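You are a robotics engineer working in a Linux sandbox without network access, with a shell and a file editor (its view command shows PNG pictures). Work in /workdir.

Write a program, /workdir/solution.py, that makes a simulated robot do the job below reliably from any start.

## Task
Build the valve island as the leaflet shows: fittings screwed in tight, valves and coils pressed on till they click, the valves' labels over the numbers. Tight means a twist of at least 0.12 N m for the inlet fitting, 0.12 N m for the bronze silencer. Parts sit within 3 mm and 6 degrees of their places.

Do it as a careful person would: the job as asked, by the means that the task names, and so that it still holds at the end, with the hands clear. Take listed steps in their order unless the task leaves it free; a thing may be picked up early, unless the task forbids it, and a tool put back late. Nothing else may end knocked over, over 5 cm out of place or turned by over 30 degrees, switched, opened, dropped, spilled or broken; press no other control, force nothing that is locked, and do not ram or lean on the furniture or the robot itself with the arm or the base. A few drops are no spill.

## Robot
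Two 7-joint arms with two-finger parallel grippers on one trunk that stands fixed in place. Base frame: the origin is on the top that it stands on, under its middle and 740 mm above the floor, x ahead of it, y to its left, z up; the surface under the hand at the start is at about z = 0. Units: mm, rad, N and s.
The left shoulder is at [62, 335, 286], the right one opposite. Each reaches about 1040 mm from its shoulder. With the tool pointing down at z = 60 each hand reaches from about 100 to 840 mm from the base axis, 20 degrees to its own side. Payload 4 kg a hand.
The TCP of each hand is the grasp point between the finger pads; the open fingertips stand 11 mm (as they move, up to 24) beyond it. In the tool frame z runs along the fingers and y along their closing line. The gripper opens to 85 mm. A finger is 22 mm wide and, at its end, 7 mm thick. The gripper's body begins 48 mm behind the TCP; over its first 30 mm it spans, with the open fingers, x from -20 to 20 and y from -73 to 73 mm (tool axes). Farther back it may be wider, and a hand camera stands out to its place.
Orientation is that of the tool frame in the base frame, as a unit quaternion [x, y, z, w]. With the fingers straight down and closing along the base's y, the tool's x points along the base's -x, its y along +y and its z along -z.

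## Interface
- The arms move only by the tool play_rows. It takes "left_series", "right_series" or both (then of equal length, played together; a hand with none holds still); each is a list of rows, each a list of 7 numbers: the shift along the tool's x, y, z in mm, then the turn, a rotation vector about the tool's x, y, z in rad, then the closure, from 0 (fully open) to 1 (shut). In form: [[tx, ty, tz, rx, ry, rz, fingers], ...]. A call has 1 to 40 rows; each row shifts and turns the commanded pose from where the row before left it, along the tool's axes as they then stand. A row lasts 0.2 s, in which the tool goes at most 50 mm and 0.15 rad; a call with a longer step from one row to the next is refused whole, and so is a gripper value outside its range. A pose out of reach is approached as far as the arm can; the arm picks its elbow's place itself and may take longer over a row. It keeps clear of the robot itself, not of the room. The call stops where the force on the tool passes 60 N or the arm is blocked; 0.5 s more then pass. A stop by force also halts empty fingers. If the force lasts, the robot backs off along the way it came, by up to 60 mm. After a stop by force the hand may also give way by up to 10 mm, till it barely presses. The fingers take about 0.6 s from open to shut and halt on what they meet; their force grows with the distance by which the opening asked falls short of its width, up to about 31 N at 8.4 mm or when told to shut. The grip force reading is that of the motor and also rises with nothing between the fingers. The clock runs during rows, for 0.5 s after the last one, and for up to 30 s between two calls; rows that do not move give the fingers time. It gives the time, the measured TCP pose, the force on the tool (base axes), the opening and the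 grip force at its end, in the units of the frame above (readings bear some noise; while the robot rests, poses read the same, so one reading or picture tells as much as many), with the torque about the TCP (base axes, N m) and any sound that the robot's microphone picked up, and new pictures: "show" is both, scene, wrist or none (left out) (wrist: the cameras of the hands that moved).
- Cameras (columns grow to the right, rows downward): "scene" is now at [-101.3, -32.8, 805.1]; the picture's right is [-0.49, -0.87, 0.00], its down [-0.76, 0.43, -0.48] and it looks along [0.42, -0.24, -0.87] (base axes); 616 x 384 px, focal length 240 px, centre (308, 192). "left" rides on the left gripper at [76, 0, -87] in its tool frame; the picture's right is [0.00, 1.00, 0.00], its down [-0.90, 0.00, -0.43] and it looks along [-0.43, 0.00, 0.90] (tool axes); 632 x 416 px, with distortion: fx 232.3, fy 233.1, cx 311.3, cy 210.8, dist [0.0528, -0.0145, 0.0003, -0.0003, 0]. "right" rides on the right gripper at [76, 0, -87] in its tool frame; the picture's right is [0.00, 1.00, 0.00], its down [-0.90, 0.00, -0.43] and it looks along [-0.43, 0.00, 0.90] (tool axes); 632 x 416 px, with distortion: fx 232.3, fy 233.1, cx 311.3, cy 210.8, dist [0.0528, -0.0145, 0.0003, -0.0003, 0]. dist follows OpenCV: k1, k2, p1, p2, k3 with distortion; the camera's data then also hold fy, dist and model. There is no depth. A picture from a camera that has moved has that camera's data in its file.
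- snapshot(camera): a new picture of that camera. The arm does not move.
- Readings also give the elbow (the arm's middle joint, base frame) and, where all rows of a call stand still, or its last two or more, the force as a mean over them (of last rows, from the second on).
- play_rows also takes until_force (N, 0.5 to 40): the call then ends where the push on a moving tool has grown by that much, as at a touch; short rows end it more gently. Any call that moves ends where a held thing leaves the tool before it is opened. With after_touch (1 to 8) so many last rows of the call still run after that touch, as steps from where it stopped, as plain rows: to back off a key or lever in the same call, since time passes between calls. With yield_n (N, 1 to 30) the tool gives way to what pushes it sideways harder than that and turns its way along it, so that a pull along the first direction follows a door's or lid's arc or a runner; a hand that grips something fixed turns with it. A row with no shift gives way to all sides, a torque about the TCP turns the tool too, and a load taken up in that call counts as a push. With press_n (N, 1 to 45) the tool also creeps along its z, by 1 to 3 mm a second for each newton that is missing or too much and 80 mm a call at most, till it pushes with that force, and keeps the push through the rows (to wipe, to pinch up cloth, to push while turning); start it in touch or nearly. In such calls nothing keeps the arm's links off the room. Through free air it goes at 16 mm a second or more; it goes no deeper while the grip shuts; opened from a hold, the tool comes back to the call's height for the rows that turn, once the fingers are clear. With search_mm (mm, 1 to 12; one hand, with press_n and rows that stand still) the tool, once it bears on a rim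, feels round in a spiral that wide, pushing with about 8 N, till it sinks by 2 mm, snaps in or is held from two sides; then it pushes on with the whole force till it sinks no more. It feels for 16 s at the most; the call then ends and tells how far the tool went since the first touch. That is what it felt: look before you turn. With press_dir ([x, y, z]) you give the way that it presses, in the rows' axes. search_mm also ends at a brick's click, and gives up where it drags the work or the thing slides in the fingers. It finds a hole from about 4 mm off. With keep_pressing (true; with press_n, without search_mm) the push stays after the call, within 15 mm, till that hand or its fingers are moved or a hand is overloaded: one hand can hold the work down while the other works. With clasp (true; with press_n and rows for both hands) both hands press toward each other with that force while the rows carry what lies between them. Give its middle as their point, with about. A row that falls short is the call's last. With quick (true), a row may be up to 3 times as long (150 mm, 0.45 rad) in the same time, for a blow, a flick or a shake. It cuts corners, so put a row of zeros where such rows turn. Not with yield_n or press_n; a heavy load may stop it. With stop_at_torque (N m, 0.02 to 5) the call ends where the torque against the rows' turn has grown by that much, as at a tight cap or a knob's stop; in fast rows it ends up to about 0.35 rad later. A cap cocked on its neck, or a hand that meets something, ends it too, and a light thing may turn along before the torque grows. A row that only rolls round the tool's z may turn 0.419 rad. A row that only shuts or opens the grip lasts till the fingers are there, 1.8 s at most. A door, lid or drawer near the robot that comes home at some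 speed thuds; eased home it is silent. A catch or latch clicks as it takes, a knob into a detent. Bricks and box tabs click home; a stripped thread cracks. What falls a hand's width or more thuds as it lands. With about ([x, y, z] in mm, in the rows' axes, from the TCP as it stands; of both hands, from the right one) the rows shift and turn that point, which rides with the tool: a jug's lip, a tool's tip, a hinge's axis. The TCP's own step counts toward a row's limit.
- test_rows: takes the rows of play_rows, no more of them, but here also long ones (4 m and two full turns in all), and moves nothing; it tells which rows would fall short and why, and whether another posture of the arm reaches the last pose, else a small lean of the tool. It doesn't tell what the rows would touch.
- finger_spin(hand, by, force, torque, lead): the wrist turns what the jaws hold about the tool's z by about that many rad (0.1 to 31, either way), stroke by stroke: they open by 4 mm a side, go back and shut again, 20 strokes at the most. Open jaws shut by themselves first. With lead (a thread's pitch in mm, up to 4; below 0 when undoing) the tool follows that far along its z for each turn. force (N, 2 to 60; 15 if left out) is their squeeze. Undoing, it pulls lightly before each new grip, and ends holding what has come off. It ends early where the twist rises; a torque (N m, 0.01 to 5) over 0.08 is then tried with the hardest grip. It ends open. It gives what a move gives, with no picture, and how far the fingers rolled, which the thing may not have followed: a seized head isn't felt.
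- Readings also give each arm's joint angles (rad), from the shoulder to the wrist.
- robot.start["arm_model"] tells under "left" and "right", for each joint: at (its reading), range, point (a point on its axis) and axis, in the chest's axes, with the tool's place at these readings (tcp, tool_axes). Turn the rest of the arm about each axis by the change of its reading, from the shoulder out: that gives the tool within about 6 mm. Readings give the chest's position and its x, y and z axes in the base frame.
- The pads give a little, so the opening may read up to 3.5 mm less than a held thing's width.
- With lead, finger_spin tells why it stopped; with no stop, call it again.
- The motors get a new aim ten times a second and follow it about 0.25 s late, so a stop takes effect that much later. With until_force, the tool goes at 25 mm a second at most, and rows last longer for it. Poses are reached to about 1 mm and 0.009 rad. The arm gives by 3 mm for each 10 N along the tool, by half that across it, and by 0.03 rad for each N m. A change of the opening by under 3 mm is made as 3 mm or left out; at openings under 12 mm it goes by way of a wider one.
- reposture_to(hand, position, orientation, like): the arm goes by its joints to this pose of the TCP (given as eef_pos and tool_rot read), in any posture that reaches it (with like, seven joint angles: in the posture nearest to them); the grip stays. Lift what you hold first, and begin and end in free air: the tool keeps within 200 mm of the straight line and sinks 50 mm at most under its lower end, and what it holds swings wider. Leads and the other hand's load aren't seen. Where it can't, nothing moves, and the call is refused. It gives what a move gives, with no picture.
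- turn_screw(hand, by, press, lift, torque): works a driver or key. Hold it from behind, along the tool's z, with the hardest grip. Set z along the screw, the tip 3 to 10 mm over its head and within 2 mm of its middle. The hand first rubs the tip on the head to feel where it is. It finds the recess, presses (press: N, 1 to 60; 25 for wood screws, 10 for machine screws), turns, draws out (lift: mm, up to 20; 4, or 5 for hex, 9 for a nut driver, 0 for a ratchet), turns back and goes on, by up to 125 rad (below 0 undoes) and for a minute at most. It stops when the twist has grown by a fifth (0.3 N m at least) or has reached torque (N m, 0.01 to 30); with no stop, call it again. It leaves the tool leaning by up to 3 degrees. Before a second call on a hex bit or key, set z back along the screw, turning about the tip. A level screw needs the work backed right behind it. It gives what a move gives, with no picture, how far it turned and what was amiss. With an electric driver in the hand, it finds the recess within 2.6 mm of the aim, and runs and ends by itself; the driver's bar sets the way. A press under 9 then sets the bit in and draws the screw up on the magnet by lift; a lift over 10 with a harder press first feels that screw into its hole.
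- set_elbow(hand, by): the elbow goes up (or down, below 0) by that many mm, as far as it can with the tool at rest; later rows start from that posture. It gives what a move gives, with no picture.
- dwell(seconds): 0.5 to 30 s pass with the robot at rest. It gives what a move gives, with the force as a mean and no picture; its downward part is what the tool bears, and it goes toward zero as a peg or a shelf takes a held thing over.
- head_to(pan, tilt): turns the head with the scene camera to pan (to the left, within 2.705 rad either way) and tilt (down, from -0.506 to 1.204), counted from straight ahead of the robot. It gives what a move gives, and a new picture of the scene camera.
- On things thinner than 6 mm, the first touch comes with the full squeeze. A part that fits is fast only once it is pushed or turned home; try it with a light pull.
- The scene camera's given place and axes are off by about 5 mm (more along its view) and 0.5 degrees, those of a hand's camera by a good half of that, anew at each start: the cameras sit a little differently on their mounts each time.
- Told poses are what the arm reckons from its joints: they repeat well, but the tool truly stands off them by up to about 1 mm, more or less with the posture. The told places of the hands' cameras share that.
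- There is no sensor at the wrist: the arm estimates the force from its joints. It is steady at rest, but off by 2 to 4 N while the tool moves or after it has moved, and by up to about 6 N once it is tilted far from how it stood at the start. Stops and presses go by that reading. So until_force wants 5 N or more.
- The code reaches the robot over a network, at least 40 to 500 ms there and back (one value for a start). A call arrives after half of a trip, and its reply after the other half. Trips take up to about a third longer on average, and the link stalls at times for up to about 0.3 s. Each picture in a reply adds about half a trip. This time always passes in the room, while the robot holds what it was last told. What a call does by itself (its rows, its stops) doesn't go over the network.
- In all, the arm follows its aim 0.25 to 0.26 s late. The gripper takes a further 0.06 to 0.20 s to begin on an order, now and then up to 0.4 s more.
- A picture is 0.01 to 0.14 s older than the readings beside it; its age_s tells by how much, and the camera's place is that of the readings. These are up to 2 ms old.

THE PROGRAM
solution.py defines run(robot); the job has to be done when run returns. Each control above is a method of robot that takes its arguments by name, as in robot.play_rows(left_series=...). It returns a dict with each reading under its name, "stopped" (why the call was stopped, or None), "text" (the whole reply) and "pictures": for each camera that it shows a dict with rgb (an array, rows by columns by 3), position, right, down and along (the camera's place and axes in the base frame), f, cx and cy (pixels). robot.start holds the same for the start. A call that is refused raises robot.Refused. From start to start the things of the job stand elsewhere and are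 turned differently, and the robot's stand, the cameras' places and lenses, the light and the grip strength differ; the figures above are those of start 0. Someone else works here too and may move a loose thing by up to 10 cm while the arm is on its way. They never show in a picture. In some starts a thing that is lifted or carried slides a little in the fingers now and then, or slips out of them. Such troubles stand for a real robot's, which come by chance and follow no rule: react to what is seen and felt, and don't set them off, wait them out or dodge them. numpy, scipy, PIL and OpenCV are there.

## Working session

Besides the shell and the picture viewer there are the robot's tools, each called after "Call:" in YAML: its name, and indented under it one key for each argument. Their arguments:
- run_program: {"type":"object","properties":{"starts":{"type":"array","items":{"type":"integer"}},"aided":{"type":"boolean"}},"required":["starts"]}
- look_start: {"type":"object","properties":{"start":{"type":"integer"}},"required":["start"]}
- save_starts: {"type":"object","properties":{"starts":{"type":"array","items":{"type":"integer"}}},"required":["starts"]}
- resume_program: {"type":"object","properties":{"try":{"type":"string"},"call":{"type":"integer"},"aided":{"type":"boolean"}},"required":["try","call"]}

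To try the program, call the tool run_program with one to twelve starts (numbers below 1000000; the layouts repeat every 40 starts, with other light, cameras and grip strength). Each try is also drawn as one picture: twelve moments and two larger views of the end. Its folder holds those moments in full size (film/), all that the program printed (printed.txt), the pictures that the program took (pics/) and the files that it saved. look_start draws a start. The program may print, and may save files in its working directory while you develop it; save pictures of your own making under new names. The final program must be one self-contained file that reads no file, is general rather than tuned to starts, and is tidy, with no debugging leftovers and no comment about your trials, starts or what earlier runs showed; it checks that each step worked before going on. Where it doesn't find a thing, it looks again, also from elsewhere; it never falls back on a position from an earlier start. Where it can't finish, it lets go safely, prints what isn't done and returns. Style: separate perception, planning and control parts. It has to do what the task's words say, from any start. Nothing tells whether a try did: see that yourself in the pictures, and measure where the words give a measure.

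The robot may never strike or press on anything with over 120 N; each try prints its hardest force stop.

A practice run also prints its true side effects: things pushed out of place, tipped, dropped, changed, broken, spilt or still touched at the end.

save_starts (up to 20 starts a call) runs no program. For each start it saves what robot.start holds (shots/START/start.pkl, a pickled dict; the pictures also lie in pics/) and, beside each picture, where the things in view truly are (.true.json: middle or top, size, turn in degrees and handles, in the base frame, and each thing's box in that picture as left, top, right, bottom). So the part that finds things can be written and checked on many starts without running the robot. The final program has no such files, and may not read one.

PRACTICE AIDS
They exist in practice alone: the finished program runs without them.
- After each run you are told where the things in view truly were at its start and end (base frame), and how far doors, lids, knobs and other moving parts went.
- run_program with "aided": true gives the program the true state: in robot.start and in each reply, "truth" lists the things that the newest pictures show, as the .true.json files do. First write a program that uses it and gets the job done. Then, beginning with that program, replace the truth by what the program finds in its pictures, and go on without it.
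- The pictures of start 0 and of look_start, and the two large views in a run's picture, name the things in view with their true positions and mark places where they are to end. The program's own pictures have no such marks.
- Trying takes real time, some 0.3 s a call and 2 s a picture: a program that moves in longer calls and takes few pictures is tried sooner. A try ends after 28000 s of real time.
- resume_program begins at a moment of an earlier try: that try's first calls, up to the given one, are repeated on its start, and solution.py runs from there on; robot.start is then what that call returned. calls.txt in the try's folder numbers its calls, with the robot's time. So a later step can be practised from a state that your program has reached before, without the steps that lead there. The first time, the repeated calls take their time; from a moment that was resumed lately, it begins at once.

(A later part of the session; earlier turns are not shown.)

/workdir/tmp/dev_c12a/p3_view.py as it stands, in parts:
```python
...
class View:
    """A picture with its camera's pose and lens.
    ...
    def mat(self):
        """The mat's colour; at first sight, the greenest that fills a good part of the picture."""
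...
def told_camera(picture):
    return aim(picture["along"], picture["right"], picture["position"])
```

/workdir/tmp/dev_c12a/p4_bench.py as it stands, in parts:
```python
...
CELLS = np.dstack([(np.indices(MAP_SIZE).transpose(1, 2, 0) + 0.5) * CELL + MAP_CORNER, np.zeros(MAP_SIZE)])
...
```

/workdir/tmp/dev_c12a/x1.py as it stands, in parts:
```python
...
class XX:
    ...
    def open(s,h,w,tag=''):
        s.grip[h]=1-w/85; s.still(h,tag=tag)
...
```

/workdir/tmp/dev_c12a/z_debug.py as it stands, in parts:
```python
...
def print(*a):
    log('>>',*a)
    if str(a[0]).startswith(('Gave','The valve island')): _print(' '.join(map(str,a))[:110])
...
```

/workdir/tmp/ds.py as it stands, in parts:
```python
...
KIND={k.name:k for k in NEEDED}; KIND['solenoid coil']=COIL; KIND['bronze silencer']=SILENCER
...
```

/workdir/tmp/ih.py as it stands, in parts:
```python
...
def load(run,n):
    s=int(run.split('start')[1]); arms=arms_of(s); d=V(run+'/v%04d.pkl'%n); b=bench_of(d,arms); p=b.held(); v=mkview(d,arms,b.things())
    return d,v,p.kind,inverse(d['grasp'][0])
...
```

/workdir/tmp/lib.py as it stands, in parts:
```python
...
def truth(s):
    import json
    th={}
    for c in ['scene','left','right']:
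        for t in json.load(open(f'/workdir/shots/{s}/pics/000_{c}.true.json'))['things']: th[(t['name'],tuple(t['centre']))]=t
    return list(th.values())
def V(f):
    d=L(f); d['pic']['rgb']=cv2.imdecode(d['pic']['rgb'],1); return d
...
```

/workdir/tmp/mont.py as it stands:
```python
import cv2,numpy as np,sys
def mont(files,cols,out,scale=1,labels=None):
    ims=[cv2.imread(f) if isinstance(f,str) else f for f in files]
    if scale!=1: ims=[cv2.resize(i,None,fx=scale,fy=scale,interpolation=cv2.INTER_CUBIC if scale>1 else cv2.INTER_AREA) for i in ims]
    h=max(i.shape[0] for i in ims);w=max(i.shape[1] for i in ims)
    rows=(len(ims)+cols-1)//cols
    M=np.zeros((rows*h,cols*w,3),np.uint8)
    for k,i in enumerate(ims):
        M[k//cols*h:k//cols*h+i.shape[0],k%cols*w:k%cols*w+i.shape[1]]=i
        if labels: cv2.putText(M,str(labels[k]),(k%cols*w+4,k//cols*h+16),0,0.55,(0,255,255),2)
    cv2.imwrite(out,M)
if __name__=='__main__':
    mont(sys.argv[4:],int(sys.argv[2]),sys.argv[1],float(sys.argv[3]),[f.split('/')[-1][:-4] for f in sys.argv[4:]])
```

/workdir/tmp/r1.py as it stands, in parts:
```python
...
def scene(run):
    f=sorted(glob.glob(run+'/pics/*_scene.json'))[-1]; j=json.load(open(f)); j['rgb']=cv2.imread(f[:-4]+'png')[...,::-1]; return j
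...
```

```bash
cd /workdir; ls runs/041_start91/ | head -30; ls runs/041_start91/pics | head -40; head -60 runs/041_start91/log.txt | cut -c1-220; cat tmp/n2.py; cat tmp/lib.py | head -60; cat tmp/ds.py
```

```text
calls.txt
film
film.png
log.txt
pics
printed.txt
solution.py
v0010.pkl
v0012.pkl
v0018.pkl
000_left.json
000_left.png
000_right.json
000_right.png
000_scene.json
000_scene.png
009_scene.json
009_scene.png
010_scene.json
010_scene.png
013_right.json
013_right.png
016_right.json
016_right.png
025_right.json
025_right.png
026_scene.json
026_scene.png
027_scene.json
027_scene.png
  1 3 play l [497.5 218.8 346.1] w 85.2 F [0.1, -0.5, 0.4]
  2 6 repo l [284.9 647.6 342.3] w 85.2 F [1.4, 0.2, 0.1]
  3 9 repo l [-129.2  601.   360.1] w 85.2 F [0.3, 0.0, 1.0]
  4 10 play r [ 496.4 -219.   333.7] w 85.2 F [1.3, -0.2, -1.8]
  5 14 repo r [ 283.3 -648.1  336.7] w 85.2 F [0.5, 0.1, 0.2]
  6 17 repo r [-128.3 -600.7  360.2] w 85.2 F [2.7, -1.9, 0.9]
  9 28 repo r [-148.7 -348.4  160.5] w 85.2 F [0.4, -2.4, 2.5]
  10 view r [-206.  -448.4  186.5] cpu 5
  11 39 repo r [-160.1 -308.3  171.7] w 85.2 F [2.4, -1.3, 1.1]
  12 view r [-121.6 -285.7  281.1] cpu 7
  13 48 repo r [ -31.5 -677.7  360.3] w 85.2 F [1.8, -0.4, -0.3]
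  14 51 repo r [ 287.2 -544.4  373.3] w 85.2 F [1.5, -0.5, -0.7]
  15 56 repo r [ 311.8 -249.1  381.3] w 85.2 F [1.3, -2.8, 0.6]
  16 62 repo r [ -71.1 -222.1  380.4] w 85.2 F [2.6, 0.6, -1.4]
  17 65 repo r [-148.8 -207.6  160. ] w 85.2 F [2.8, 0.1, 1.6]
  18 view r [-206.6 -108.1  186.8] cpu 12
  21 79 repo r [ -71.1 -222.6  380.6] w 85.2 F [0.5, 0.5, -1.7]
  22 82 repo r [ 116.6 -169.9  379.6] w 85.2 F [0.5, 0.7, 0.7]
  23 85 repo r [440.1 -82.2 369.7] w 85.2 F [1.7, 0.3, -0.1]
  24 87 repo r [ 742.5 -301.   220.2] w 84.0 F [-41.5, 14.7, 2.0]
>> Gave up: the right arm did not reach its posture: None
  25 89 play r [ 737.8 -306.   243.6] w 85.2 F [-2.8, 0.2, -0.5] stopped in row 3 (right hand): the arm was blocked (hand on something outside); the commanded pose is now the measured one
>> Not done: inlet fitting, silencer 1, silencer 2, red valve at station 1, white valve at station 2, blue valve at station 3, yellow valve at station 4, green valve at station 5, orange valve at station 6, rear coil at 
END cpu 18
import sys; sys.path.insert(0,'/workdir/tmp')
from lib import *
import json
dirs={}
for d in sorted(glob.glob('runs/*_start*'))+glob.glob('shots/*'):
    if os.path.exists(d+'/pics/000_scene.png') and '/03'+'8' not in d and '/039' not in d and not any(k in d for k in('/034','/035','/036')): dirs[int(d.split('start')[-1].split('/')[-1])]=d
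R=[]
for s,d in sorted(dirs.items()):
    row=[s]
    for c in('scene','left','right'):
        im=cv2.imread(f'{d}/pics/000_{c}.png')[...,::-1]; v=View(dict(rgb=im,f=1,cx=1,cy=1),np.eye(4)); m=v.mat
        g=m[2]-(m[0]+m[1])/3; row+=[np.exp(g)-10,m[0],m[1],(im.max(2)>250).mean()]
    R.append(row)
R=np.array(R); np.save('tmp/light.npy',R); print(len(R))
for k,c in enumerate(('scene','left','right')):
    print(c,np.percentile(R[:,1+4*k],[0,2,10,25,50,75,90,98,100]))
    o=np.argsort(R[:,1+4*k]); print(R[np.r_[o[:4],o[-8:]]][:,[0,1+4*k,2+4*k,3+4*k,4+4*k]].T)
print(np.corrcoef(np.log(R[:,[1,5,9]]).T))
import glob,os
for _f in sorted(glob.glob('/workdir/dev/p[0-9]*.py')):
    exec(compile(open(_f).read(),_f,'exec'))
import pickle
from mont import mont
def L(f): return pickle.load(open(f,'rb'))
def gam(i,g=0.6): return (255*(np.clip(i,0,255)/255.)**g).astype(np.uint8)
def toolpose(last,h): return pose(Rotation.from_quat(last[h+'_tool_rot']).as_matrix(),last[h+'_eef_pos'])
def overlay(view,items,zoom=4,crop=None,pad=12,g=0.7):
    pts=[]
    for shape,T in items:
        i=shape.edges_seen(carry(inverse(T),view.eye)); P=carry(T,shape.edge[i]); P=P[view.shows(P,skip=shape)]; pts.append(view.project(P))
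    allp=np.vstack(pts) if pts else np.zeros((0,2))
    if crop is None:
        if len(allp)==0: crop=(0,0,*view.size)
        else:
            a=np.maximum(allp.min(0)-pad,0).astype(int); b=np.minimum(allp.max(0)+pad,view.size).astype(int); crop=(*a,*b)
    im=gam(view.rgb[crop[1]:crop[3],crop[0]:crop[2],::-1],g)
    if zoom>20: zoom=zoom/max(im.shape[:2])
    im=cv2.resize(im,None,fx=zoom,fy=zoom,interpolation=cv2.INTER_CUBIC)
    for p in allp:
        q=np.round((p-crop[:2]+0.5)*zoom-0.5).astype(int)
        if 0<=q[0]<im.shape[1] and 0<=q[1]<im.shape[0]: im[q[1]:q[1]+1+(zoom>1.9),q[0]:q[0]+1+(zoom>1.9)]=(255,0,255)
    return im
np.set_printoptions(precision=2,suppress=True,linewidth=170)
def ortho(view,T,xs,ys,z,res):
    # picture: up = +x, right = -y of frame T
    a=np.arange(xs[1],xs[0],-res); b=np.arange(ys[1],ys[0],-res)
    A,B=np.meshgrid(a,b,indexing='ij'); P=carry(T,np.dstack([A,B,np.full(A.shape,z)]))
    m=view.project(P).astype(np.float32)
    return cv2.remap(view.rgb,m,None,cv2.INTER_LINEAR)[...,::-1].astype(np.uint8).copy()
def truth(s):
    import json
    th={}
    for c in ['scene','left','right']:
        for t in json.load(open(f'/workdir/shots/{s}/pics/000_{c}.true.json'))['things']: th[(t['name'],tuple(t['centre']))]=t
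    return list(th.values())
def V(f):
    d=L(f); d['pic']['rgb']=cv2.imdecode(d['pic']['rgb'],1); return d
def arms_of(s):
    st=L(f'/workdir/shots/{s%40}/start.pkl'); chest=pose(np.array(st["chest axes"]).T, st["chest position"])
    return {h:Arm(st['arm_model'][h],chest) for h in HANDS}
import sys,time; sys.path.insert(0,'/workdir/tmp')
from lib import *
KIND={k.name:k for k in NEEDED}; KIND['solenoid coil']=COIL; KIND['bronze silencer']=SILENCER
def body_of(arms): return [(MAST,np.eye(4))]+[(COLUMN,shift(*a.foot)) for a in arms.values()]
def mkview(d,arms,things=()):
    bl=[(hand_outline(round(d['width'])),d['tool'])]+body_of(arms)+[l for h,a in arms.items() for l in a.outline(d['joints'][h],12)[:3]]
    return View(d['pic'],d['camera'],bl,things,d['mat'])
def build(run):
    s=int(run.split('start')[1]); arms=arms_of(s); fs=sorted(glob.glob(run+'/v*.pkl')); ds=[V(f) for f in fs]
    M=ds[-1]['manifold']; vs=[mkview(d,arms,[(MANIFOLD,M)]) for d in ds]
    things={}
    for k,d in enumerate(ds):
        for t in d['truth']:
            if t['name'] in KIND: things.setdefault((t['name'],tuple(t['centre'])),[t,[]])[1].append(k)
    out=[]
    for (name,c),(t,ks) in things.items():
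        kind=KIND[name]; c=np.array(c); 
        moved=NEEDED[kind]==1 and sum(n==name for n,_ in things)>1
        cand=[k for k in (ks if moved else range(len(ds))) if vs[k].shows(c[None])[0] and vs[k].frames(c,25)]
        cand=sorted(cand,key=lambda k: vs[k].scale(c))[:3]
        if not cand: continue
        best=(0,None)
        for resting in kind.rests:
            if kind is COIL and resting is not kind.rests[0]: continue
            if kind.family=='valve' and (rest_of(resting)=='upright')!=(c[2]>15): continue
            if kind.family=='fitting' and rest_of(resting)!='lying': continue
            for yaw in ([0] if kind is COIL else np.arange(36)*10*DEG):
              for roll in ([0,20,40] if kind.family=='fitting' else [0]):
                T=turn(Z,yaw)@resting@turn(Z,roll*DEG); T=shift(*((c-carry(T,kind.shape.middle))*(1,1,0)))@T
                sc=sum(edge_support(vs[k],kind.shape,T) for k in cand[:1])
                T=refine([(vs[k],kind.shape,np.eye(4)) for k in cand[:2]],lambda v: shift(*(c+(*v[:2],0)))@turn(Z,v[2])@shift(*-c)@T,(1.5,1.5,0.1),(4,2.5,1.5))
                sc=np.mean([edge_support(vs[k],kind.shape,T) for k in cand])
                if sc>best[0]: best=(sc,T)
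        out.append(dict(name=kind.name,c=c,T=best[1],sup=best[0],views=ks if moved else None,yaw=t['yaw']))
    return dict(run=run,s=s,fs=fs,M=M,things=out)
if __name__=='__main__':
    from multiprocessing import Pool
    cv2.setNumThreads(1)
    R=Pool(2).map(build,sorted(glob.glob('runs/017*')))
    pickle.dump(R,open('tmp/ds.pkl','wb'))
    for r in R: print(r['s'],len(r['things']),' '.join('%s:%.2f/%.1f'%(t['name'][:2],t['sup'],np.linalg.norm((carry(t['T'],KIND[t['name']].shape.middle)-t['c'])[:2])) for t in r['things']))
def bench_of(d,arms):
    b=Bench(body_of(arms)); b.manifold=d['manifold']; b.rack=d['rack']; b.ceiling=d['ceiling'].astype(np.float32); b.bare=d['bare'].copy(); b.sharpness=d['sharp'].astype(float)
    if 'seen' in d: b.seen=d['seen'].copy()
    SE={s.name:s for s in SEATS}
    for name,T,seat,hand,label,scale in d['parts']:
        p=Part(type('S',(),dict(kind=KIND[name],pose=T,scale=scale,merit=1))); p.seat=SE.get(seat); p.hand=hand; p.label=label; b.parts.append(p)
    return b
def mapimg(H,z=3,top=300):
    im=cv2.applyColorMap(np.uint8(255*np.sqrt(np.clip(H/top,0,1)))[::-1,::-1],cv2.COLORMAP_TURBO); return cv2.resize(im,(220*z,140*z),interpolation=cv2.INTER_NEAREST)
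def dump_bench(b):
    return dict(manifold=b.manifold,rack=b.rack,ceiling=b.ceiling.astype(np.uint16),bare=b.bare,seen=b.seen,sharp=b.sharpness.astype(np.float16),parts=[(p.kind.name,p.pose,p.seat and p.seat.name,p.hand,p.label,p.scale) for p in b.parts])
```

```bash
cd /workdir; python3 -c "
import cv2,numpy as np
ims=[cv2.imread('runs/041_start91/pics/%s_scene.png'%n) for n in ('000','009','010','026')]
cv2.imwrite('tmp/o.png',np.vstack([np.hstack(ims[:2]),np.hstack(ims[2:])]))"
```

```text
(no output)
```

View /workdir/tmp/o.png

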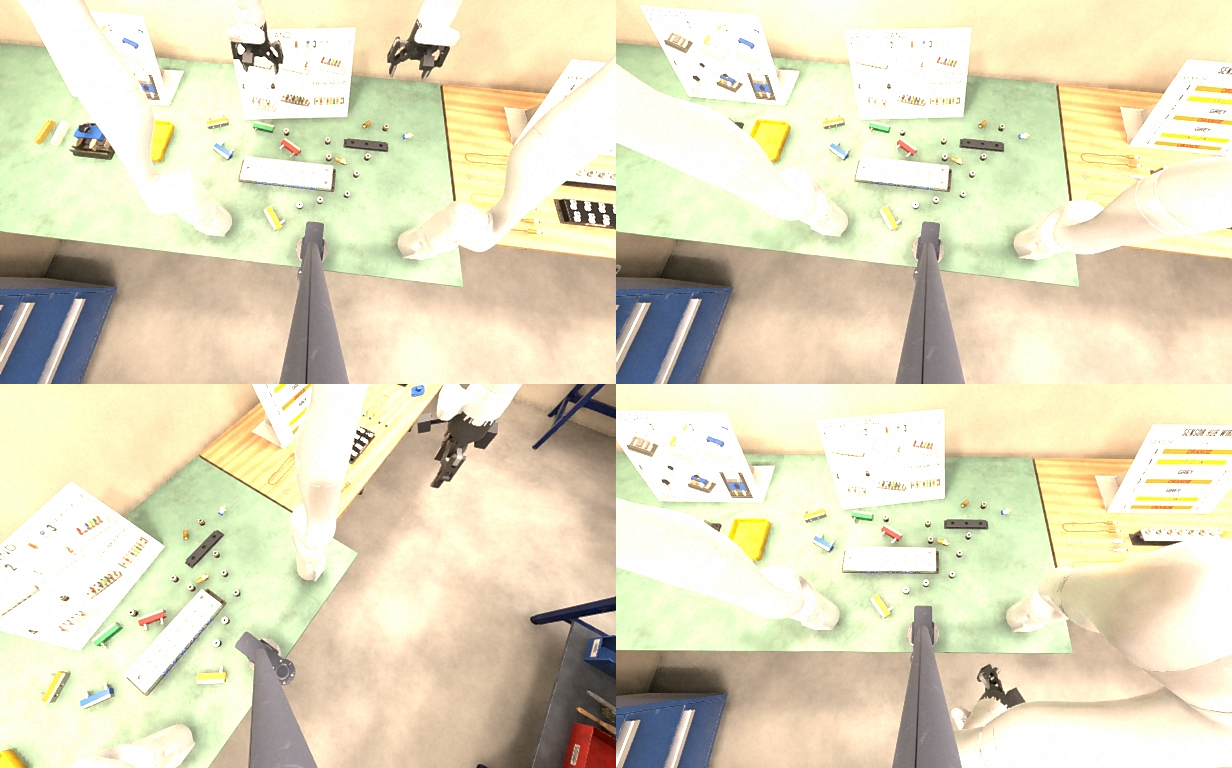

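```bash
cd /workdir; export OMP_NUM_THREADS=1; cat > tmp/o1.py <<'E'
import sys; sys.path.insert(0,'/workdir/tmp')
from lib import *
import json
def pic(f):
    j=json.load(open(f[:-4]+'.json')); j['rgb']=cv2.imread(f)[...,::-1]; return j
if __name__=='__main__':
    rows=[]
    for f in sys.argv[1:]:
        p=pic(f); v=View(p,told_camera(p)); print(f,v.mat,np.exp(v.mat[2]))
        P=v.paints; rows.append(np.hstack([p['rgb'][...,::-1],np.uint8(255*np.dstack([P['dark']+P['slate'],P['mat'],P['pale']]))]))
    cv2.imwrite('tmp/o.png',np.vstack(rows))
E
cat runs/041_start91/pics/009_scene.json; python3 tmp/o1.py runs/041_start91/pics/009_scene.png shots/29/pics/000_scene.png $(ls -d runs/*start104)/pics/000_scene.png
```

```text
{"position": [-103.1, 6.0, 796.7], "right": [0.1045, -0.9945, 0.0], "down": [-0.9269, -0.0974, -0.3624], "along": [0.3604, 0.0379, -0.932], "f": 235.8, "cx": 308.0, "cy": 192.0, "age_s": 0.029}runs/041_start91/pics/009_scene.png [-0.08 -0.22  5.44] 230.8575
shots/29/pics/000_scene.png [-0.14 -0.21  5.01] 149.85246
runs/037_start104/pics/000_scene.png [-0.12 -0.25  3.7 ] 40.586384
```

View /workdir/tmp/o.png

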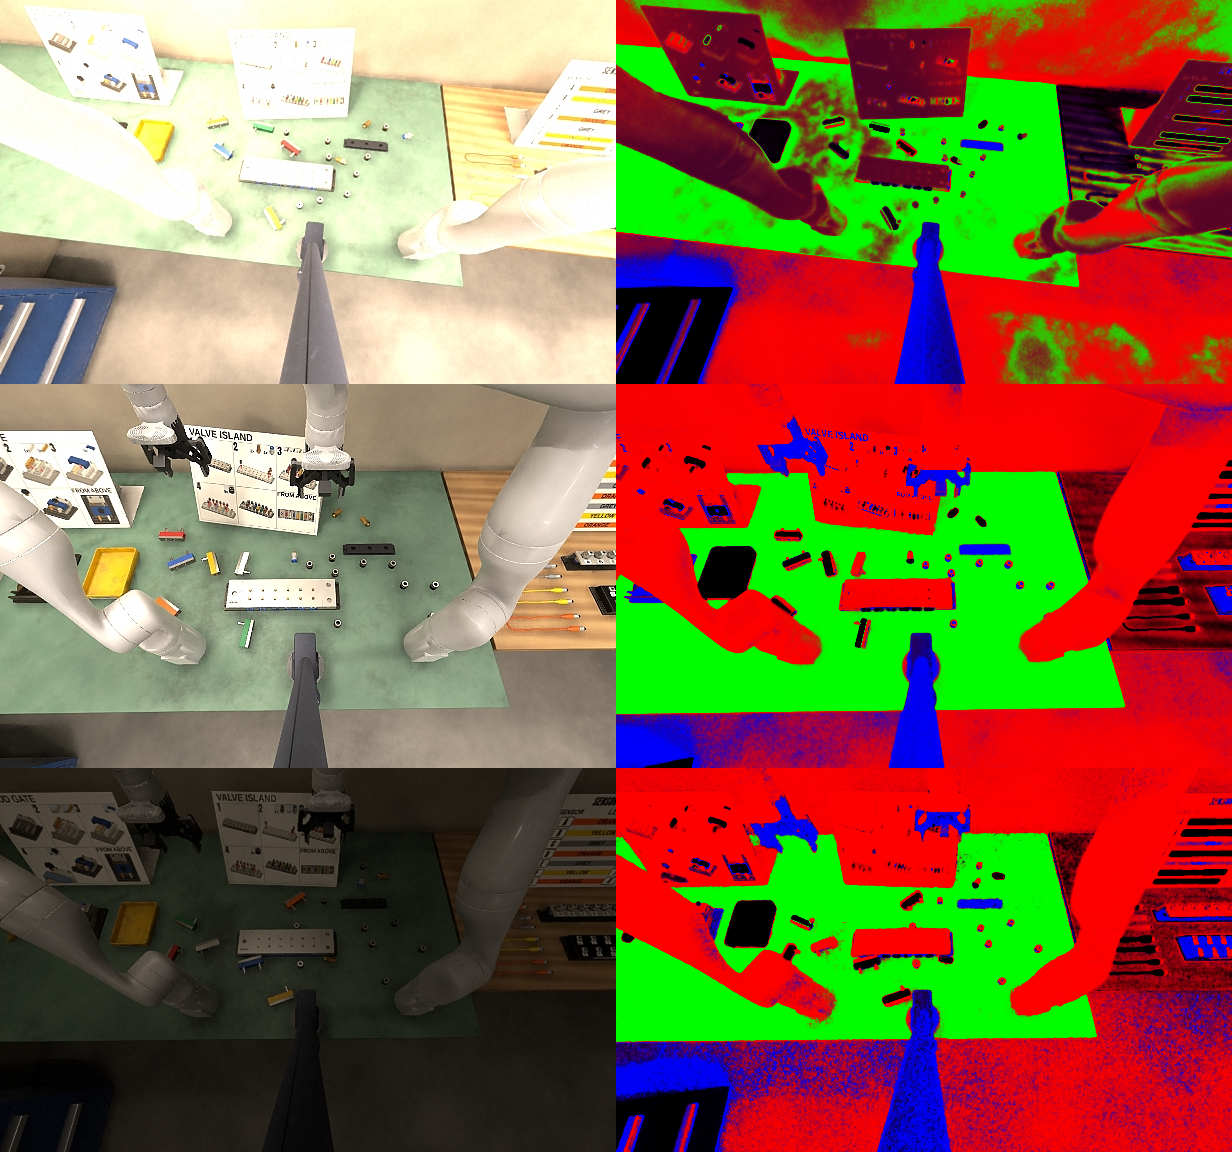

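```bash
cd /workdir; grep -n "white\|SEARCH\|>>\|stopped" runs/041_start147/log.txt | cut -c1-210 | head -70; cat tmp/k6.py
```

```text
20:    found [('yellow valve', 'l', [160.0, 340.0], 0.67), ('orange valve', 'l', [61.0, 166.0], 0.65), ('white valve', 'l', [202.0, 203.0], 0.64), ('green valve', 'l', [457.0, 258.0], 0.59)] doubted []
46:  39 111 play r [ 437.6 -328.2   45.9] w 22.8 F [-1.2, 0.9, 2.5] {'until_force': 7} stopped in row 7 (right hand): the force on the tool changed by as much as was asked; the commanded pose now lies on the ro
47:  40 112 play r [ 437.8 -328.4   45.9] w 22.8 F [-1.1, 1.1, 2.7] {'until_force': 7} stopped in row 3 (right hand): the force on the tool changed by as much as was asked; the commanded pose now lies on the ro
48:  41 118 play r [ 438.4 -332.7   37.5] w 22.8 F [-1.2, 2.5, 2.2] {'press_n': 10, 'search_mm': 4} stopped in row 6 (right hand): it sank and bears again, or is held from two sides; the commanded pose is now t
69:  59 148 play r [266.6 112.4  61.6] w 22.8 F [-0.7, -0.5, 0.7] {'until_force': 7} stopped in row 7 (right hand): the force on the tool changed by as much as was asked; the commanded pose now lies on the row'
70:  60 149 play r [266.6 112.4  61.5] w 22.8 F [-0.4, 0.5, 0.7] {'until_force': 7} stopped in row 2 (right hand): the force on the tool changed by as much as was asked; the commanded pose now lies on the row's
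80:>> The inlet fitting is fitted.
97:  83 296 play r [ 274.7 -280.4   27.2] w 22.8 F [-2.4, 0.5, -0.1] {'until_force': 7} stopped in row 4 (right hand): the force on the tool changed by as much as was asked; the commanded pose now lies on the r
122:  105 335 play r [ 419.8 -302.8   38.7] w 22.4 F [0.7, 0.6, 1.6] {'until_force': 7} stopped in row 7 (right hand): the force on the tool changed by as much as was asked; the commanded pose now lies on the r
123:  106 336 play r [ 419.7 -302.7   38.6] w 22.4 F [0.3, 1.4, 0.7] {'until_force': 7} stopped in row 2 (right hand): the force on the tool changed by as much as was asked; the commanded pose now lies on the r
145:  125 383 play r [ 289.8 -172.8   61.8] w 22.4 F [0.9, 1.8, 1.7] {'until_force': 7} stopped in row 7 (right hand): the force on the tool changed by as much as was asked; the commanded pose now lies on the r
146:  126 384 play r [ 289.8 -172.8   61.8] w 22.4 F [0.6, 2.0, 1.2] {'until_force': 7} stopped in row 2 (right hand): the force on the tool changed by as much as was asked; the commanded pose now lies on the r
156:>> The silencer 1 is fitted.
218:  188 607 play r [ 239.4 -172.2   62.3] w 22.8 F [-1.3, 1.5, 1.4] {'until_force': 7} stopped in row 7 (right hand): the force on the tool changed by as much as was asked; the commanded pose now lies on the 
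219:  189 608 play r [ 239.4 -172.2   62.3] w 22.8 F [-1.3, 1.4, 1.5] {'until_force': 7} stopped in row 2 (right hand): the force on the tool changed by as much as was asked; the commanded pose now lies on the 
227:>> Setback: the silencer is not tight yet
250:>> The silencer 2 is fitted.
266:  231 842 play l [319.3 255.2  26.7] w 25.6 F [0.5, 0.0, 1.3] {'until_force': 7} stopped in row 5 (left hand): the force on the tool changed by as much as was asked; the commanded pose now lies on the row's
268:  233 844 play l [319.3 254.9  26.7] w 25.6 F [0.0, 0.0, 1.2] {'until_force': 7} stopped in row 3 (left hand): the force on the tool changed by as much as was asked; the commanded pose now lies on the row's
316:  274 936 play r [264.4  64.7  80.8] w 20.0 F [-0.6, -1.1, 1.0] {'until_force': 7} stopped in row 5 (right hand): the force on the tool changed by as much as was asked; the commanded pose now lies on the ro
317:  275 938 play r [264.3  64.6  80.4] w 20.0 F [-0.7, -1.4, 0.7] {'until_force': 7} stopped in row 3 (right hand): the force on the tool changed by as much as was asked; the commanded pose now lies on the ro
323:>> The red valve at station 1 is fitted.
324:TAKE white valve [221.8 211.1  10. ] z[-0.94, -0.34, 0.0] x110 right tool [168.  219.6  28.8] z[0.4, 0.14, -0.91] x-160 w 9 16 -> upright [315. 255.   0.] label 3.5 cpu 100
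341:PUT white valve [315. 255.   0.] z[0.0, 0.0, 1.0] x0 tool [341.1 236.8  47.6] z[-0.0, 0.91, -0.42] x90 None
348:TAKE white valve [311.4 253.5   0. ] z[0.0, 0.0, 1.0] x-1 right tool [311.4 253.5  39.3] z[0.0, 0.0, -1.0] x-1 w 20 16 -> seat [266.   25.7  30. ] label 2.1 cpu 106
360:  313 1017 repo r [307.1 181.6 120.8] w 0.0 F [-0.7, -0.5, 0.1] stopped (right hand): the held thing left the tool; the commanded pose is now the measured one
361:>> Setback: the right arm did not reach its posture: stopped (right hand): the held thing left the tool; the commanded pose is now the measured one
362:    forget white valve [307.1 181.6  97.8]
365:    found [('white valve', 'l', [304.0, 232.0], 0.5)] doubted []
366:SEARCH white valve
367:TAKE white valve [308.1 209.2  10. ] z[-0.19, 0.98, 0.0] x11 right tool [305.7 221.9  27. ] z[0.0, 0.0, -1.0] x11 w 26 16 -> lying [ 536.5 -380.3   10. ] label 2.0 cpu 110
381:PUT white valve [ 536.5 -380.3   10. ] z[0.5, -0.87, 0.0] x-150 tool [ 542.9 -391.4   26.5] z[-0.0, -0.0, -1.0] x-150 None
384:  330 1050 play r [ 543.3 -391.2   26.4] w 26.0 F [-1.1, -0.1, 0.5] {'until_force': 7} stopped in row 5 (right hand): the force on the tool changed by as much as was asked; the commanded pose now lies on th
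389:TAKE white valve [ 536.5 -380.5   10. ] z[0.5, -0.87, 0.0] x-150 right tool [ 537.7 -434.9   28.8] z[-0.21, 0.37, -0.91] x-60 w 9 16 -> upright [385. 315.   0.] label 3.3 cpu 118
398:  344 1078 repo r [ 358.6 -535.   358.3] w 0.0 F [-1.9, -0.6, 0.1] stopped (right hand): the held thing left the tool; the commanded pose is now the measured one {'heard': 'thud'}
399:>> Setback: the right arm did not reach its posture: stopped (right hand): the held thing left the tool; the commanded pose is now the measured one
400:    forget white valve [ 358.7 -534.9  335.3]
403:SEARCH white valve
418:    FALLEN white valve [ 266.9 -116.3   45. ] []
423:    FALLEN white valve [265.8  53.7  45. ] []
428:    FALLEN white valve [ 429.1 -320.7    4. ] []
631:SEARCH white valve
638:    FALLEN white valve [ 266.9 -116.3   45. ] []
643:    FALLEN white valve [265.8  53.7  45. ] []
648:    FALLEN white valve [ 429.1 -320.7    4. ] []
807:  745 2238 play l [659.2 193.3 235.1] w 85.2 F [-1.0, -1.2, 2.0] stopped in row 9 (left hand): the force on the tool passed its limit at 75 N (the readings are from after the stop); the commanded
860:>> Gave up: no white valve was found
862:>> Not done: white valve at station 2, blue valve at station 3, yellow valve at station 4, green valve at station 5, orange valve at station 6, rear coil at station 1, front coil at station 1, rear coil at 
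import sys; sys.path.insert(0,'tmp')
from ds import *
run=sys.argv[1]; arms=arms_of(int(run.split('start')[1])); ims=[]
for n in sys.argv[2:]:
    d=V(f'{run}/v{int(n):04d}.pkl'); b=bench_of(d,arms)
    im=mapimg(draw_heights(b.obstacles(),b.things()+b.robot_body),4)[60:460,150:750].copy()
    t=d['tool'][:3,3]; cv2.circle(im,(int((1100-t[1])*.4)-150,int((1000-t[0])*.4)-60),5,(255,255,255),-1); cv2.putText(im,n,(5,390),0,0.7,(255,255,255),2)
    ims.append(np.hstack([im,cv2.resize(gam(d['pic']['rgb'][...,::-1],.7),(608,400))]))
cv2.imwrite('tmp/o.png',np.vstack(ims))
```

```bash
cd /workdir; sed -n 795,815p runs/041_start147/log.txt | cut -c1-250; cat runs/041_start147/printed.txt | tail -30 | cut -c1-300
```

```text
  733 2206 repo r [ 544.2 -524.4  115.2] w 84.8 F [0.2, 1.8, -0.3]
  734 view r [ 582.6 -453.6  205.6] cpu 592
  735 2208 repo r [ 389.7 -328.1  179.7] w 84.8 F [-0.3, 0.8, 1.4]
  736 2212 repo r [233.7 174.5 115.4] w 84.8 F [0.5, 0.3, 0.4]
  737 view r [162.6 212.8 205.5] cpu 592
  738 2216 play r [234.1 173.9 355.4] w 84.8 F [-0.3, 0.8, 0.2]
  739 2220 repo r [ 510.4 -144.2  365.7] w 84.8 F [0.2, 0.0, 1.6]
  740 2223 repo r [ 450.7 -526.6  370.2] w 84.8 F [-0.3, 0.1, -0.4]
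  741 2226 repo r [ 155.  -702.5  368.5] w 84.8 F [0.9, 0.2, 0.9]
  742 2228 repo r [-127.6 -600.4  360. ] w 84.8 F [0.0, 1.0, 0.7]
  743 2232 repo l [347.8 704.8 362.4] w 84.8 F [-0.2, -0.6, -0.6]
  744 2235 repo l [657.4 187.6 375.2] w 84.8 F [1.1, 1.0, 1.2]
  745 2238 play l [659.2 193.3 235.1] w 85.2 F [-1.0, -1.2, 2.0] stopped in row 9 (left hand): the force on the tool passed its limit at 75 N (the readings are from after the stop); the commanded
  746 2240 play l [641.7 189.9 480. ] w 84.8 F [1.3, 1.0, -2.3]
  747 2241 play l [659.5 194.1 474.7] w 84.8 F [2.4, 0.4, 0.4]
  748 2243 repo l [ 474.3 -146.7  293.6] w 84.8 F [1.7, 0.5, 1.4]
  749 2246 repo l [ 121.1 -223.3  108.6] w 84.8 F [0.8, 0.7, 0.6]
  750 view l [ 219.3 -165.9  134.5] cpu 594
  751 2249 play l [ 121.8 -223.3  199.1] w 84.8 F [1.6, -0.2, 1.1]
  752 2252 repo l [399.8  26.5 180.3] w 84.8 F [0.4, -0.2, 2.2]
  753 2254 repo l [413.5 343.5 174.3] w 84.8 F [1.0, 0.8, 1.3]
Gave up: no white valve was found
```

```bash
cd /workdir; export OMP_NUM_THREADS=1; sed -n 386,420p runs/041_start147/log.txt | cut -c1-200; python3 tmp/k6.py runs/041_start147 346 737; python3 -c "
import cv2,numpy as np,glob
a=cv2.imread('tmp/o.png'); f=sorted(glob.glob('runs/041_start147/pics/*scene.png')); print(f[-3:])
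b=np.hstack([cv2.imread(f[0]),cv2.imread(f[-1])])[:,:a.shape[1]]
cv2.imwrite('tmp/o.png',np.vstack([a,b]))"
```

```text
  332 1052 play r [ 542.9 -391.2   26.3] w 33.2 F [-1.3, 0.0, 0.1]
  333 1053 play r [ 541.9 -391.9   90.2] w 33.2 F [0.1, -0.1, 0.2]
  334 view r [ 472.8 -434.2  180.1] cpu 115
TAKE white valve [ 536.5 -380.5   10. ] z[0.5, -0.87, 0.0] x-150 right tool [ 537.7 -434.9   28.8] z[-0.21, 0.37, -0.91] x-60 w 9 16 -> upright [385. 315.   0.] label 3.3 cpu 118
  336 1057 play r [ 541.8 -392.    89.6] w 25.2 F [0.2, 0.0, 0.4]
  337 1063 repo r [ 550.9 -458.9  127.7] w 25.2 F [0.6, 0.5, 0.5]
  338 1064 play r [ 551.7 -459.1   87.8] w 25.2 F [-1.5, 0.6, 0.3]
  339 view r [ 608.3 -554.6  136. ] cpu 118
  340 1066 play r [ 546.2 -451.8   72.9] w 25.2 F [-1.0, 0.9, 1.7]
  341 1069 play r [ 536.9 -434.    28.5] w 25.2 F [-0.7, 1.0, 1.9] {'until_force': 7}
  342 1070 play r [ 537.  -434.3   28.7] w 8.8 F [-1.4, 1.2, 2.6]
  343 1072 play r [ 536.2 -434.    93.8] w 8.8 F [-1.2, 1.6, 0.5]
  344 1078 repo r [ 358.6 -535.   358.3] w 0.0 F [-1.9, -0.6, 0.1] stopped (right hand): the held thing left the tool; the commanded pose is now the measured one {'heard': 'thud'}
>> Setback: the right arm did not reach its posture: stopped (right hand): the held thing left the tool; the commanded pose is now the measured one
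    forget white valve [ 358.7 -534.9  335.3]
  345 1079 play r [ 358.6 -535.   358.3] w 15.9 F [-1.9, -0.4, 0.0]
  346 view r [ 316.2 -604.2  448.1] cpu 122
SEARCH white valve
  348 1085 repo r [-127.6 -600.8  360. ] w 15.9 F [-1.3, 0.3, 1.6]
  349 1088 repo l [ 55.2 514.8 172.9] w 33.2 F [3.1, 1.5, 0.5]
  350 1089 play l [ 55.  515.5 172.2] w 84.8 F [2.2, 1.5, 0.8]
  351 view l [ 53.8 629.  198.4] cpu 124
  352 1093 play l [ 54.9 514.9 332.5] w 84.8 F [2.1, 0.1, -0.4]
  353 1096 repo l [277.5 503.6 278.7] w 84.8 F [-0.4, 0.6, 2.0]
  354 1100 repo l [428.1 239.5 251.9] w 84.8 F [0.3, -0.4, 1.0]
  355 1100 play l [427.7 239.9 211.8] w 84.8 F [0.0, 0.4, 0.6]
  356 view l [465.8 307.7 298.7] cpu 127
  357 1104 play l [427.5 239.8 372.1] w 84.8 F [1.1, 0.4, 0.8]
  358 1107 repo l [ 252.7 -108.   169.4] w 84.8 F [1.0, 1.2, -0.2]
  359 view l [ 320.4 -146.4  256.3] cpu 129
  360 1114 repo l [281.  -92.5 167.6] w 84.8 F [-1.0, 0.8, 1.1]
  361 view l [331.4  -2.7 222.3] cpu 131
    FALLEN white valve [ 266.9 -116.3   45. ] []
  362 1146 repo l [251.9  46.  169.8] w 84.8 F [0.1, -0.1, 0.6]
  363 view l [318.6  86.2 256.6] cpu 195
['runs/041_start147/pics/384_scene.png', 'runs/041_start147/pics/617_scene.png', 'runs/041_start147/pics/849_scene.png']
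```

View /workdir/tmp/o.png

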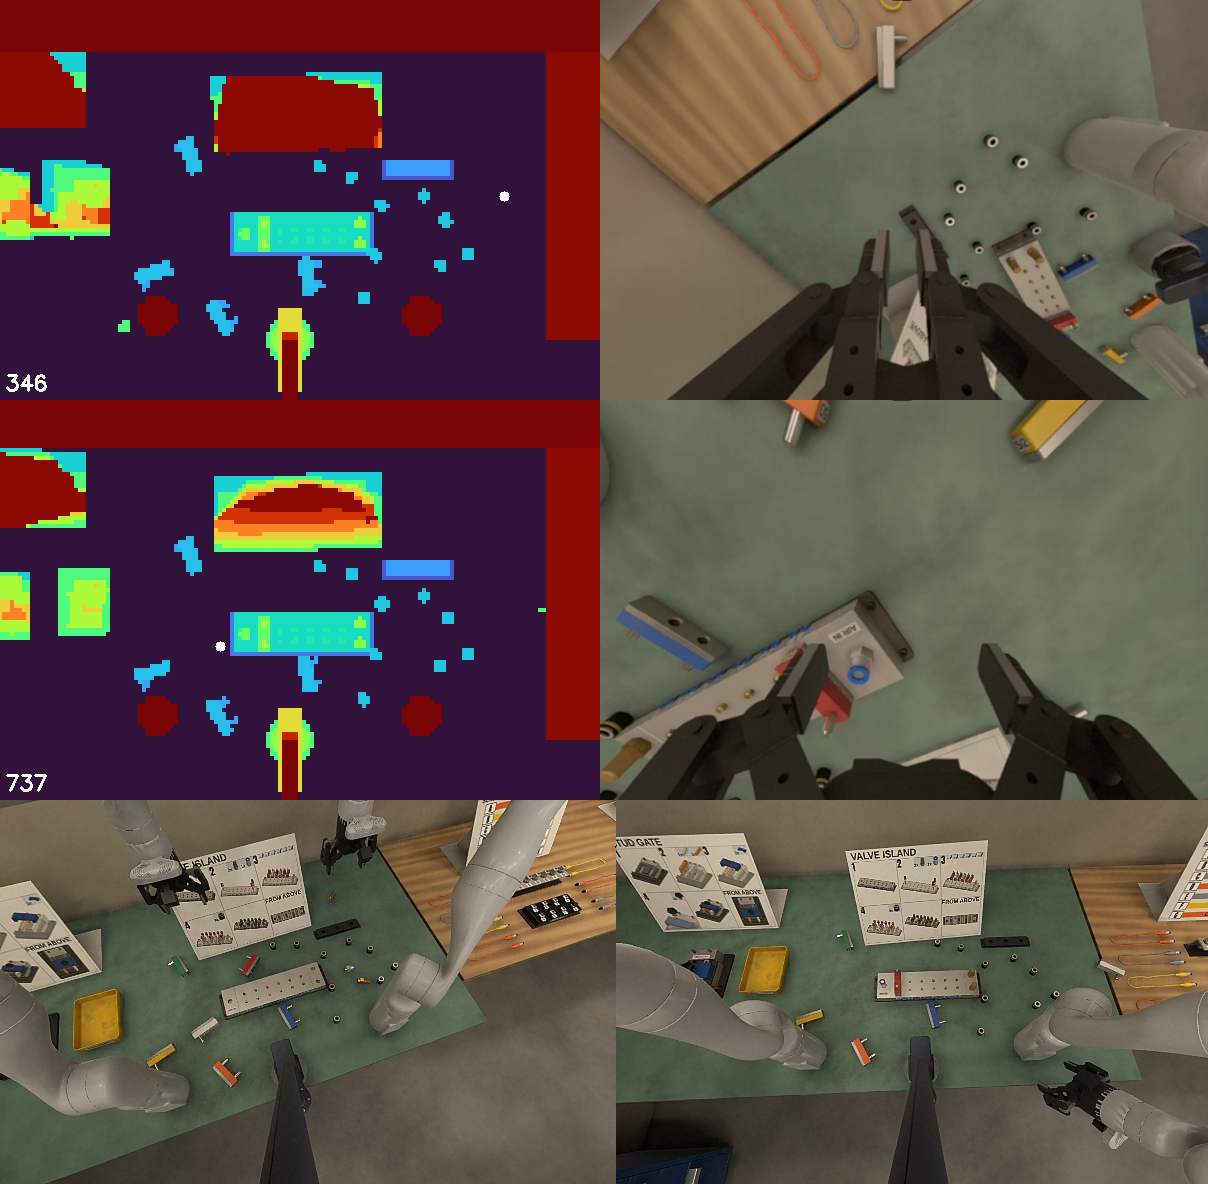

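```bash
cd /workdir; export OMP_NUM_THREADS=1; python3 - <<'E'
import sys; sys.path.insert(0,'tmp')
from ds import *
for s in (27,0,11,29):
    print(s,[ (t['name'],t['centre'],t.get('size'),t.get('yaw')) for t in truth(s) if t['name'] not in KIND])
d=V('runs/041_start147/v0737.pkl'); print([t for t in d['truth'] if t['name'] not in KIND])
c=d['ceiling']; 
np.set_printoptions(linewidth=250)
for i in range(109,84,-1): print(int(CELLS[i,0,0]),' '.join('%3d'%v for v in c[i,131:84:-1]))
print('   ',' '.join('%3d'%(v/10) for v in CELLS[0,131:84:-1,1]))
E
sed -n 286,320p dev/p5_plan.py
```

```text
27 []
0 []
11 []
29 []
[]
695   0   0   0   0   0   0   0   0 290   0   0   0   0   0   0   0   0   0   0   0   0   0   0   0   0   0   0   0   0   0   0   0   0   0   0   0   0   0   0   0   0   0   0   0   0   0   0
685   0   0   0   0   0   0   0   0   0   0   0   0   0   0   0   0   0   0   0   0   0   0   0   0   0   0   0   0   0   0   0   0   0   0   0   0   0   0   0   0   0   0   0   0   0   0   0
675   0   0   0   0   0   0   0   0   0   0   0   0   0   0   0   0   0   0   0   0   0   0   0   0   0   0   0   0   0   0   0   0   0   0   0   0   0   0   0   0   0   0   0   0   0   0   0
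665   0   0   0   0   0   0   0   0   0   0   0   0   0   0   0   0   0   0   0   0   0   0   0   0   0   0  25  25  25  25  25  25  25  25  25  25  25  25  25  25  25  25  25  25  25   0   0
655   0   0   0  25  25  25  25  25  25  25  25  25  25  25  25  25  25  25  50  50  50  50  50  50  50  50  50  50  50  50  25  25  25  25  25  25  25  25  25  25  25  25  25  25  25   0   0
645   0   0   0  25  25  25   0  25  25  25  25  50  50  50  50  50  80  80  50  80  80  80  80 120 120 120 120 120  80  80  80  80  80  50  50  50  50  50  50  50  50  25  25  25  25   0   0
635   0   0   0  25  25  25  25  25  25  25  50  80  80  80  80  80 120 120 120 120 120 120 120 120 290 290 290 290 290 230 120 120 120 120 120 120  80  80  80  50  50  25  25  25  25   0   0
625   0   0   0  25  25  25  25  25  25  50  80 120 120 120 120 120 120 120 290 290 290 290 290 290 290 290 290 290 290 290 290 230 290 290 170 120 120 120 120 120  50  25  25  25  25   0   0
615   0   0   0  25  50  50  50  50  50 120 120 170 170 170 230 230 290   0 290 290 290 290 290 290 290 290 290 290 290 290 290 290 290 290 290 170 170 290 120 120  80  80  50  50  25   0   0
605   0   0   0  25  50  50  50  50  80 120 170 170 170 290 290 290 290 290 290 290 290 290 290 290 290 290 290 290 290 290 290 290 290 290 290 290 290 170 170 170 120 120  80  50  50   0   0
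595   0   0   0  25  50  50  50  80 120 290 290 290 290 290 290 290   0 290 290 290 290 290 290 290 290 290 290 290 290 290 290 290 290 290 290 290 290 290 290 290 120 120  50  50  50   0   0
585   0   0   0  25  50  50  80 120 290 290 290 290 290 290 290 290 290 290 290 290 290 290 290 290 290 290 290 290 290 290 290 290 290 290 290 290 290 290 290 290 230 230 230  50  50   0   0
575   0   0   0  25  50  80 230 230 230 230   0   0 290 290 290 290 290   0 290 290 290 290 290 290 290 290 290 290 290 290 230 230 230 230 230 290 290 230 290 290 290 230 230  50  50   0   0
565   0   0   0  25  80 230 230 230 230 230   0   0 230 230 230  25 230 230 230 230 230 230 230 230 230 230 230 230 230 230 230 230 230 230 230 230 230 230 230 230 230 230 230  50  50   0   0
555   0   0   0  80 230 230 230 230 230 230 230   0 230   0 230 230   0 230 230 230 230 230 230 230 230 230 230 230 230 230 230 230 230 230 230 230 230 230 230 170 170 290 290 290  50   0   0
545   0   0   0 170 170 170 170 170 230 230 230 230   0 230  25 230 230 230 230   0 230 230 230 230 230 230 230 230 230 230 230 230 230 170 170 170 170 170 170 170 170 290 170 170  50   0   0
535   0   0   0 170 170 170 170 170 170 170 170  25  25 170 170 170 170 170   0   0 170 170 170 170 170 170 170 170 170 170 170 170 170 170 170 170 170 170 170 170 170 170 170 170 120   0   0
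525   0   0   0 120 170 170 170 170 170 170 170  25 170 170  25 170 170 170 170 170 170 170 170 170 170 170 170 170 170 170 170 170 170 170 170 170 170 170 120 120 120 120 120 120 120   0   0
515   0   0   0 120 120 120 120 120 120 170 120 170 170 170 170  25 120 120 120 120 120 120 120 120 120 120 120 120 120 120 120 120 120 120 120 120 120 120 120 120 120 120 120 120 120   0   0
505   0   0   0 120 120 120 120 120 120 120 120 120  50 120 120  25 120 120 120 120 120 120 120 120 120 120 120 120 120 120 120 120 120 120 120 120 120 120  80  80  80  80  80  80  80   0   0
495   0   0   0  80  80  80  80  80  80  80  80  80  50  80  80  80  80  80  80  80  80  80  80  80  80  80  80  80  80  80  80  80  80  80  80  80  80  80  80  80  80  80  80  80  50   0   0
485   0   0   0  50  50  80  80  80  80  80  80  80  80  80  80  80  80  80  80  80  80  80  80  80  80  80  80  80  50  50  50  50  50  50  50  50  50  50  50  50  50  50  50  50  50   0   0
475   0   0   0  50  50  50  50  50  50  50  50  50  50  50  50  50  50  50  50  50  50  50  50  50  50   0  50  50  50   0   0   0   0   0   0   0   0   0   0   0   0   0   0   0   0   0   0
465   0   0   0   0   0   0   0   0   0   0   0   0   0   0   0   0   0   0   0   0   0   0   0   0   0   0   0   0   0   0   0   0   0   0   0   0   0   0   0   0   0   0   0   0   0   0   0
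455   0   0   0   0   0   0   0   0   0   0   0   0   0   0   0   0   0   0   0   0   0   0   0   0   0   0   0   0   0   0   0   0   0   0   0   0   0   0   0   0   0   0   0   0   0   0   0
     21  20  19  18  17  16  15  14  13  12  11  10   9   8   7   6   5   4   3   2   1   0   0  -1  -2  -3  -4  -5  -6  -7  -8  -9 -10 -11 -12 -13 -14 -15 -16 -17 -18 -19 -20 -21 -22 -23 -24
    return next(filter(None, options), None)


def stage_of(seat, places):
    """A list with the stage of these poses and tolls, empty if there are none."""
    return [Stage(seat, *map(np.array, zip(*places)))] if places else []


def near_moves(tools):
    """Each tool pose with the poses behind it and above it from which it is come to."""
    return np.stack([tools, tools @ shift(z=-HOVER), shift(z=HOVER) @ tools], 1)


def is_steep(tools):
    return -tools[..., 2, 2] > STEEPEST


def lean_tolls(tools):
    """What it costs that a tool leans, and that one of its fingers is the lower."""
    return 1.5 * (1 + tools[:, 2, 2]) + 12 * tools[:, 2, 1] ** 2


def in_port(part, transfer):
    """Whether a fitting already stands in the port to which it is to go."""
    offset = part.pose[:3, 3] - transfer.place[:3, 3]
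    return bool(transfer.seat) and part.kind.family == "fitting" and (np.abs(offset) < (5, 5, THREAD + 3)).all()


def screwing_pose(tool, fitting):
    """The tool pose for turning a fitting: centred on its hexagon, and leaning no more than slightly."""
    upright = aim(-Z, tool[:3, 0], tool[:3, 3])
    axes = blend(upright, tool, SLIGHT_LEAN * DEG / max(angle_between(upright, tool), SLIGHT_LEAN * DEG))
    return pose(axes[:3, :3], fitting[:3, 3] + HEXAGON_GRIP * Z) @ shift(z=-finger_reach(HEXAGON_WIDTH))
```

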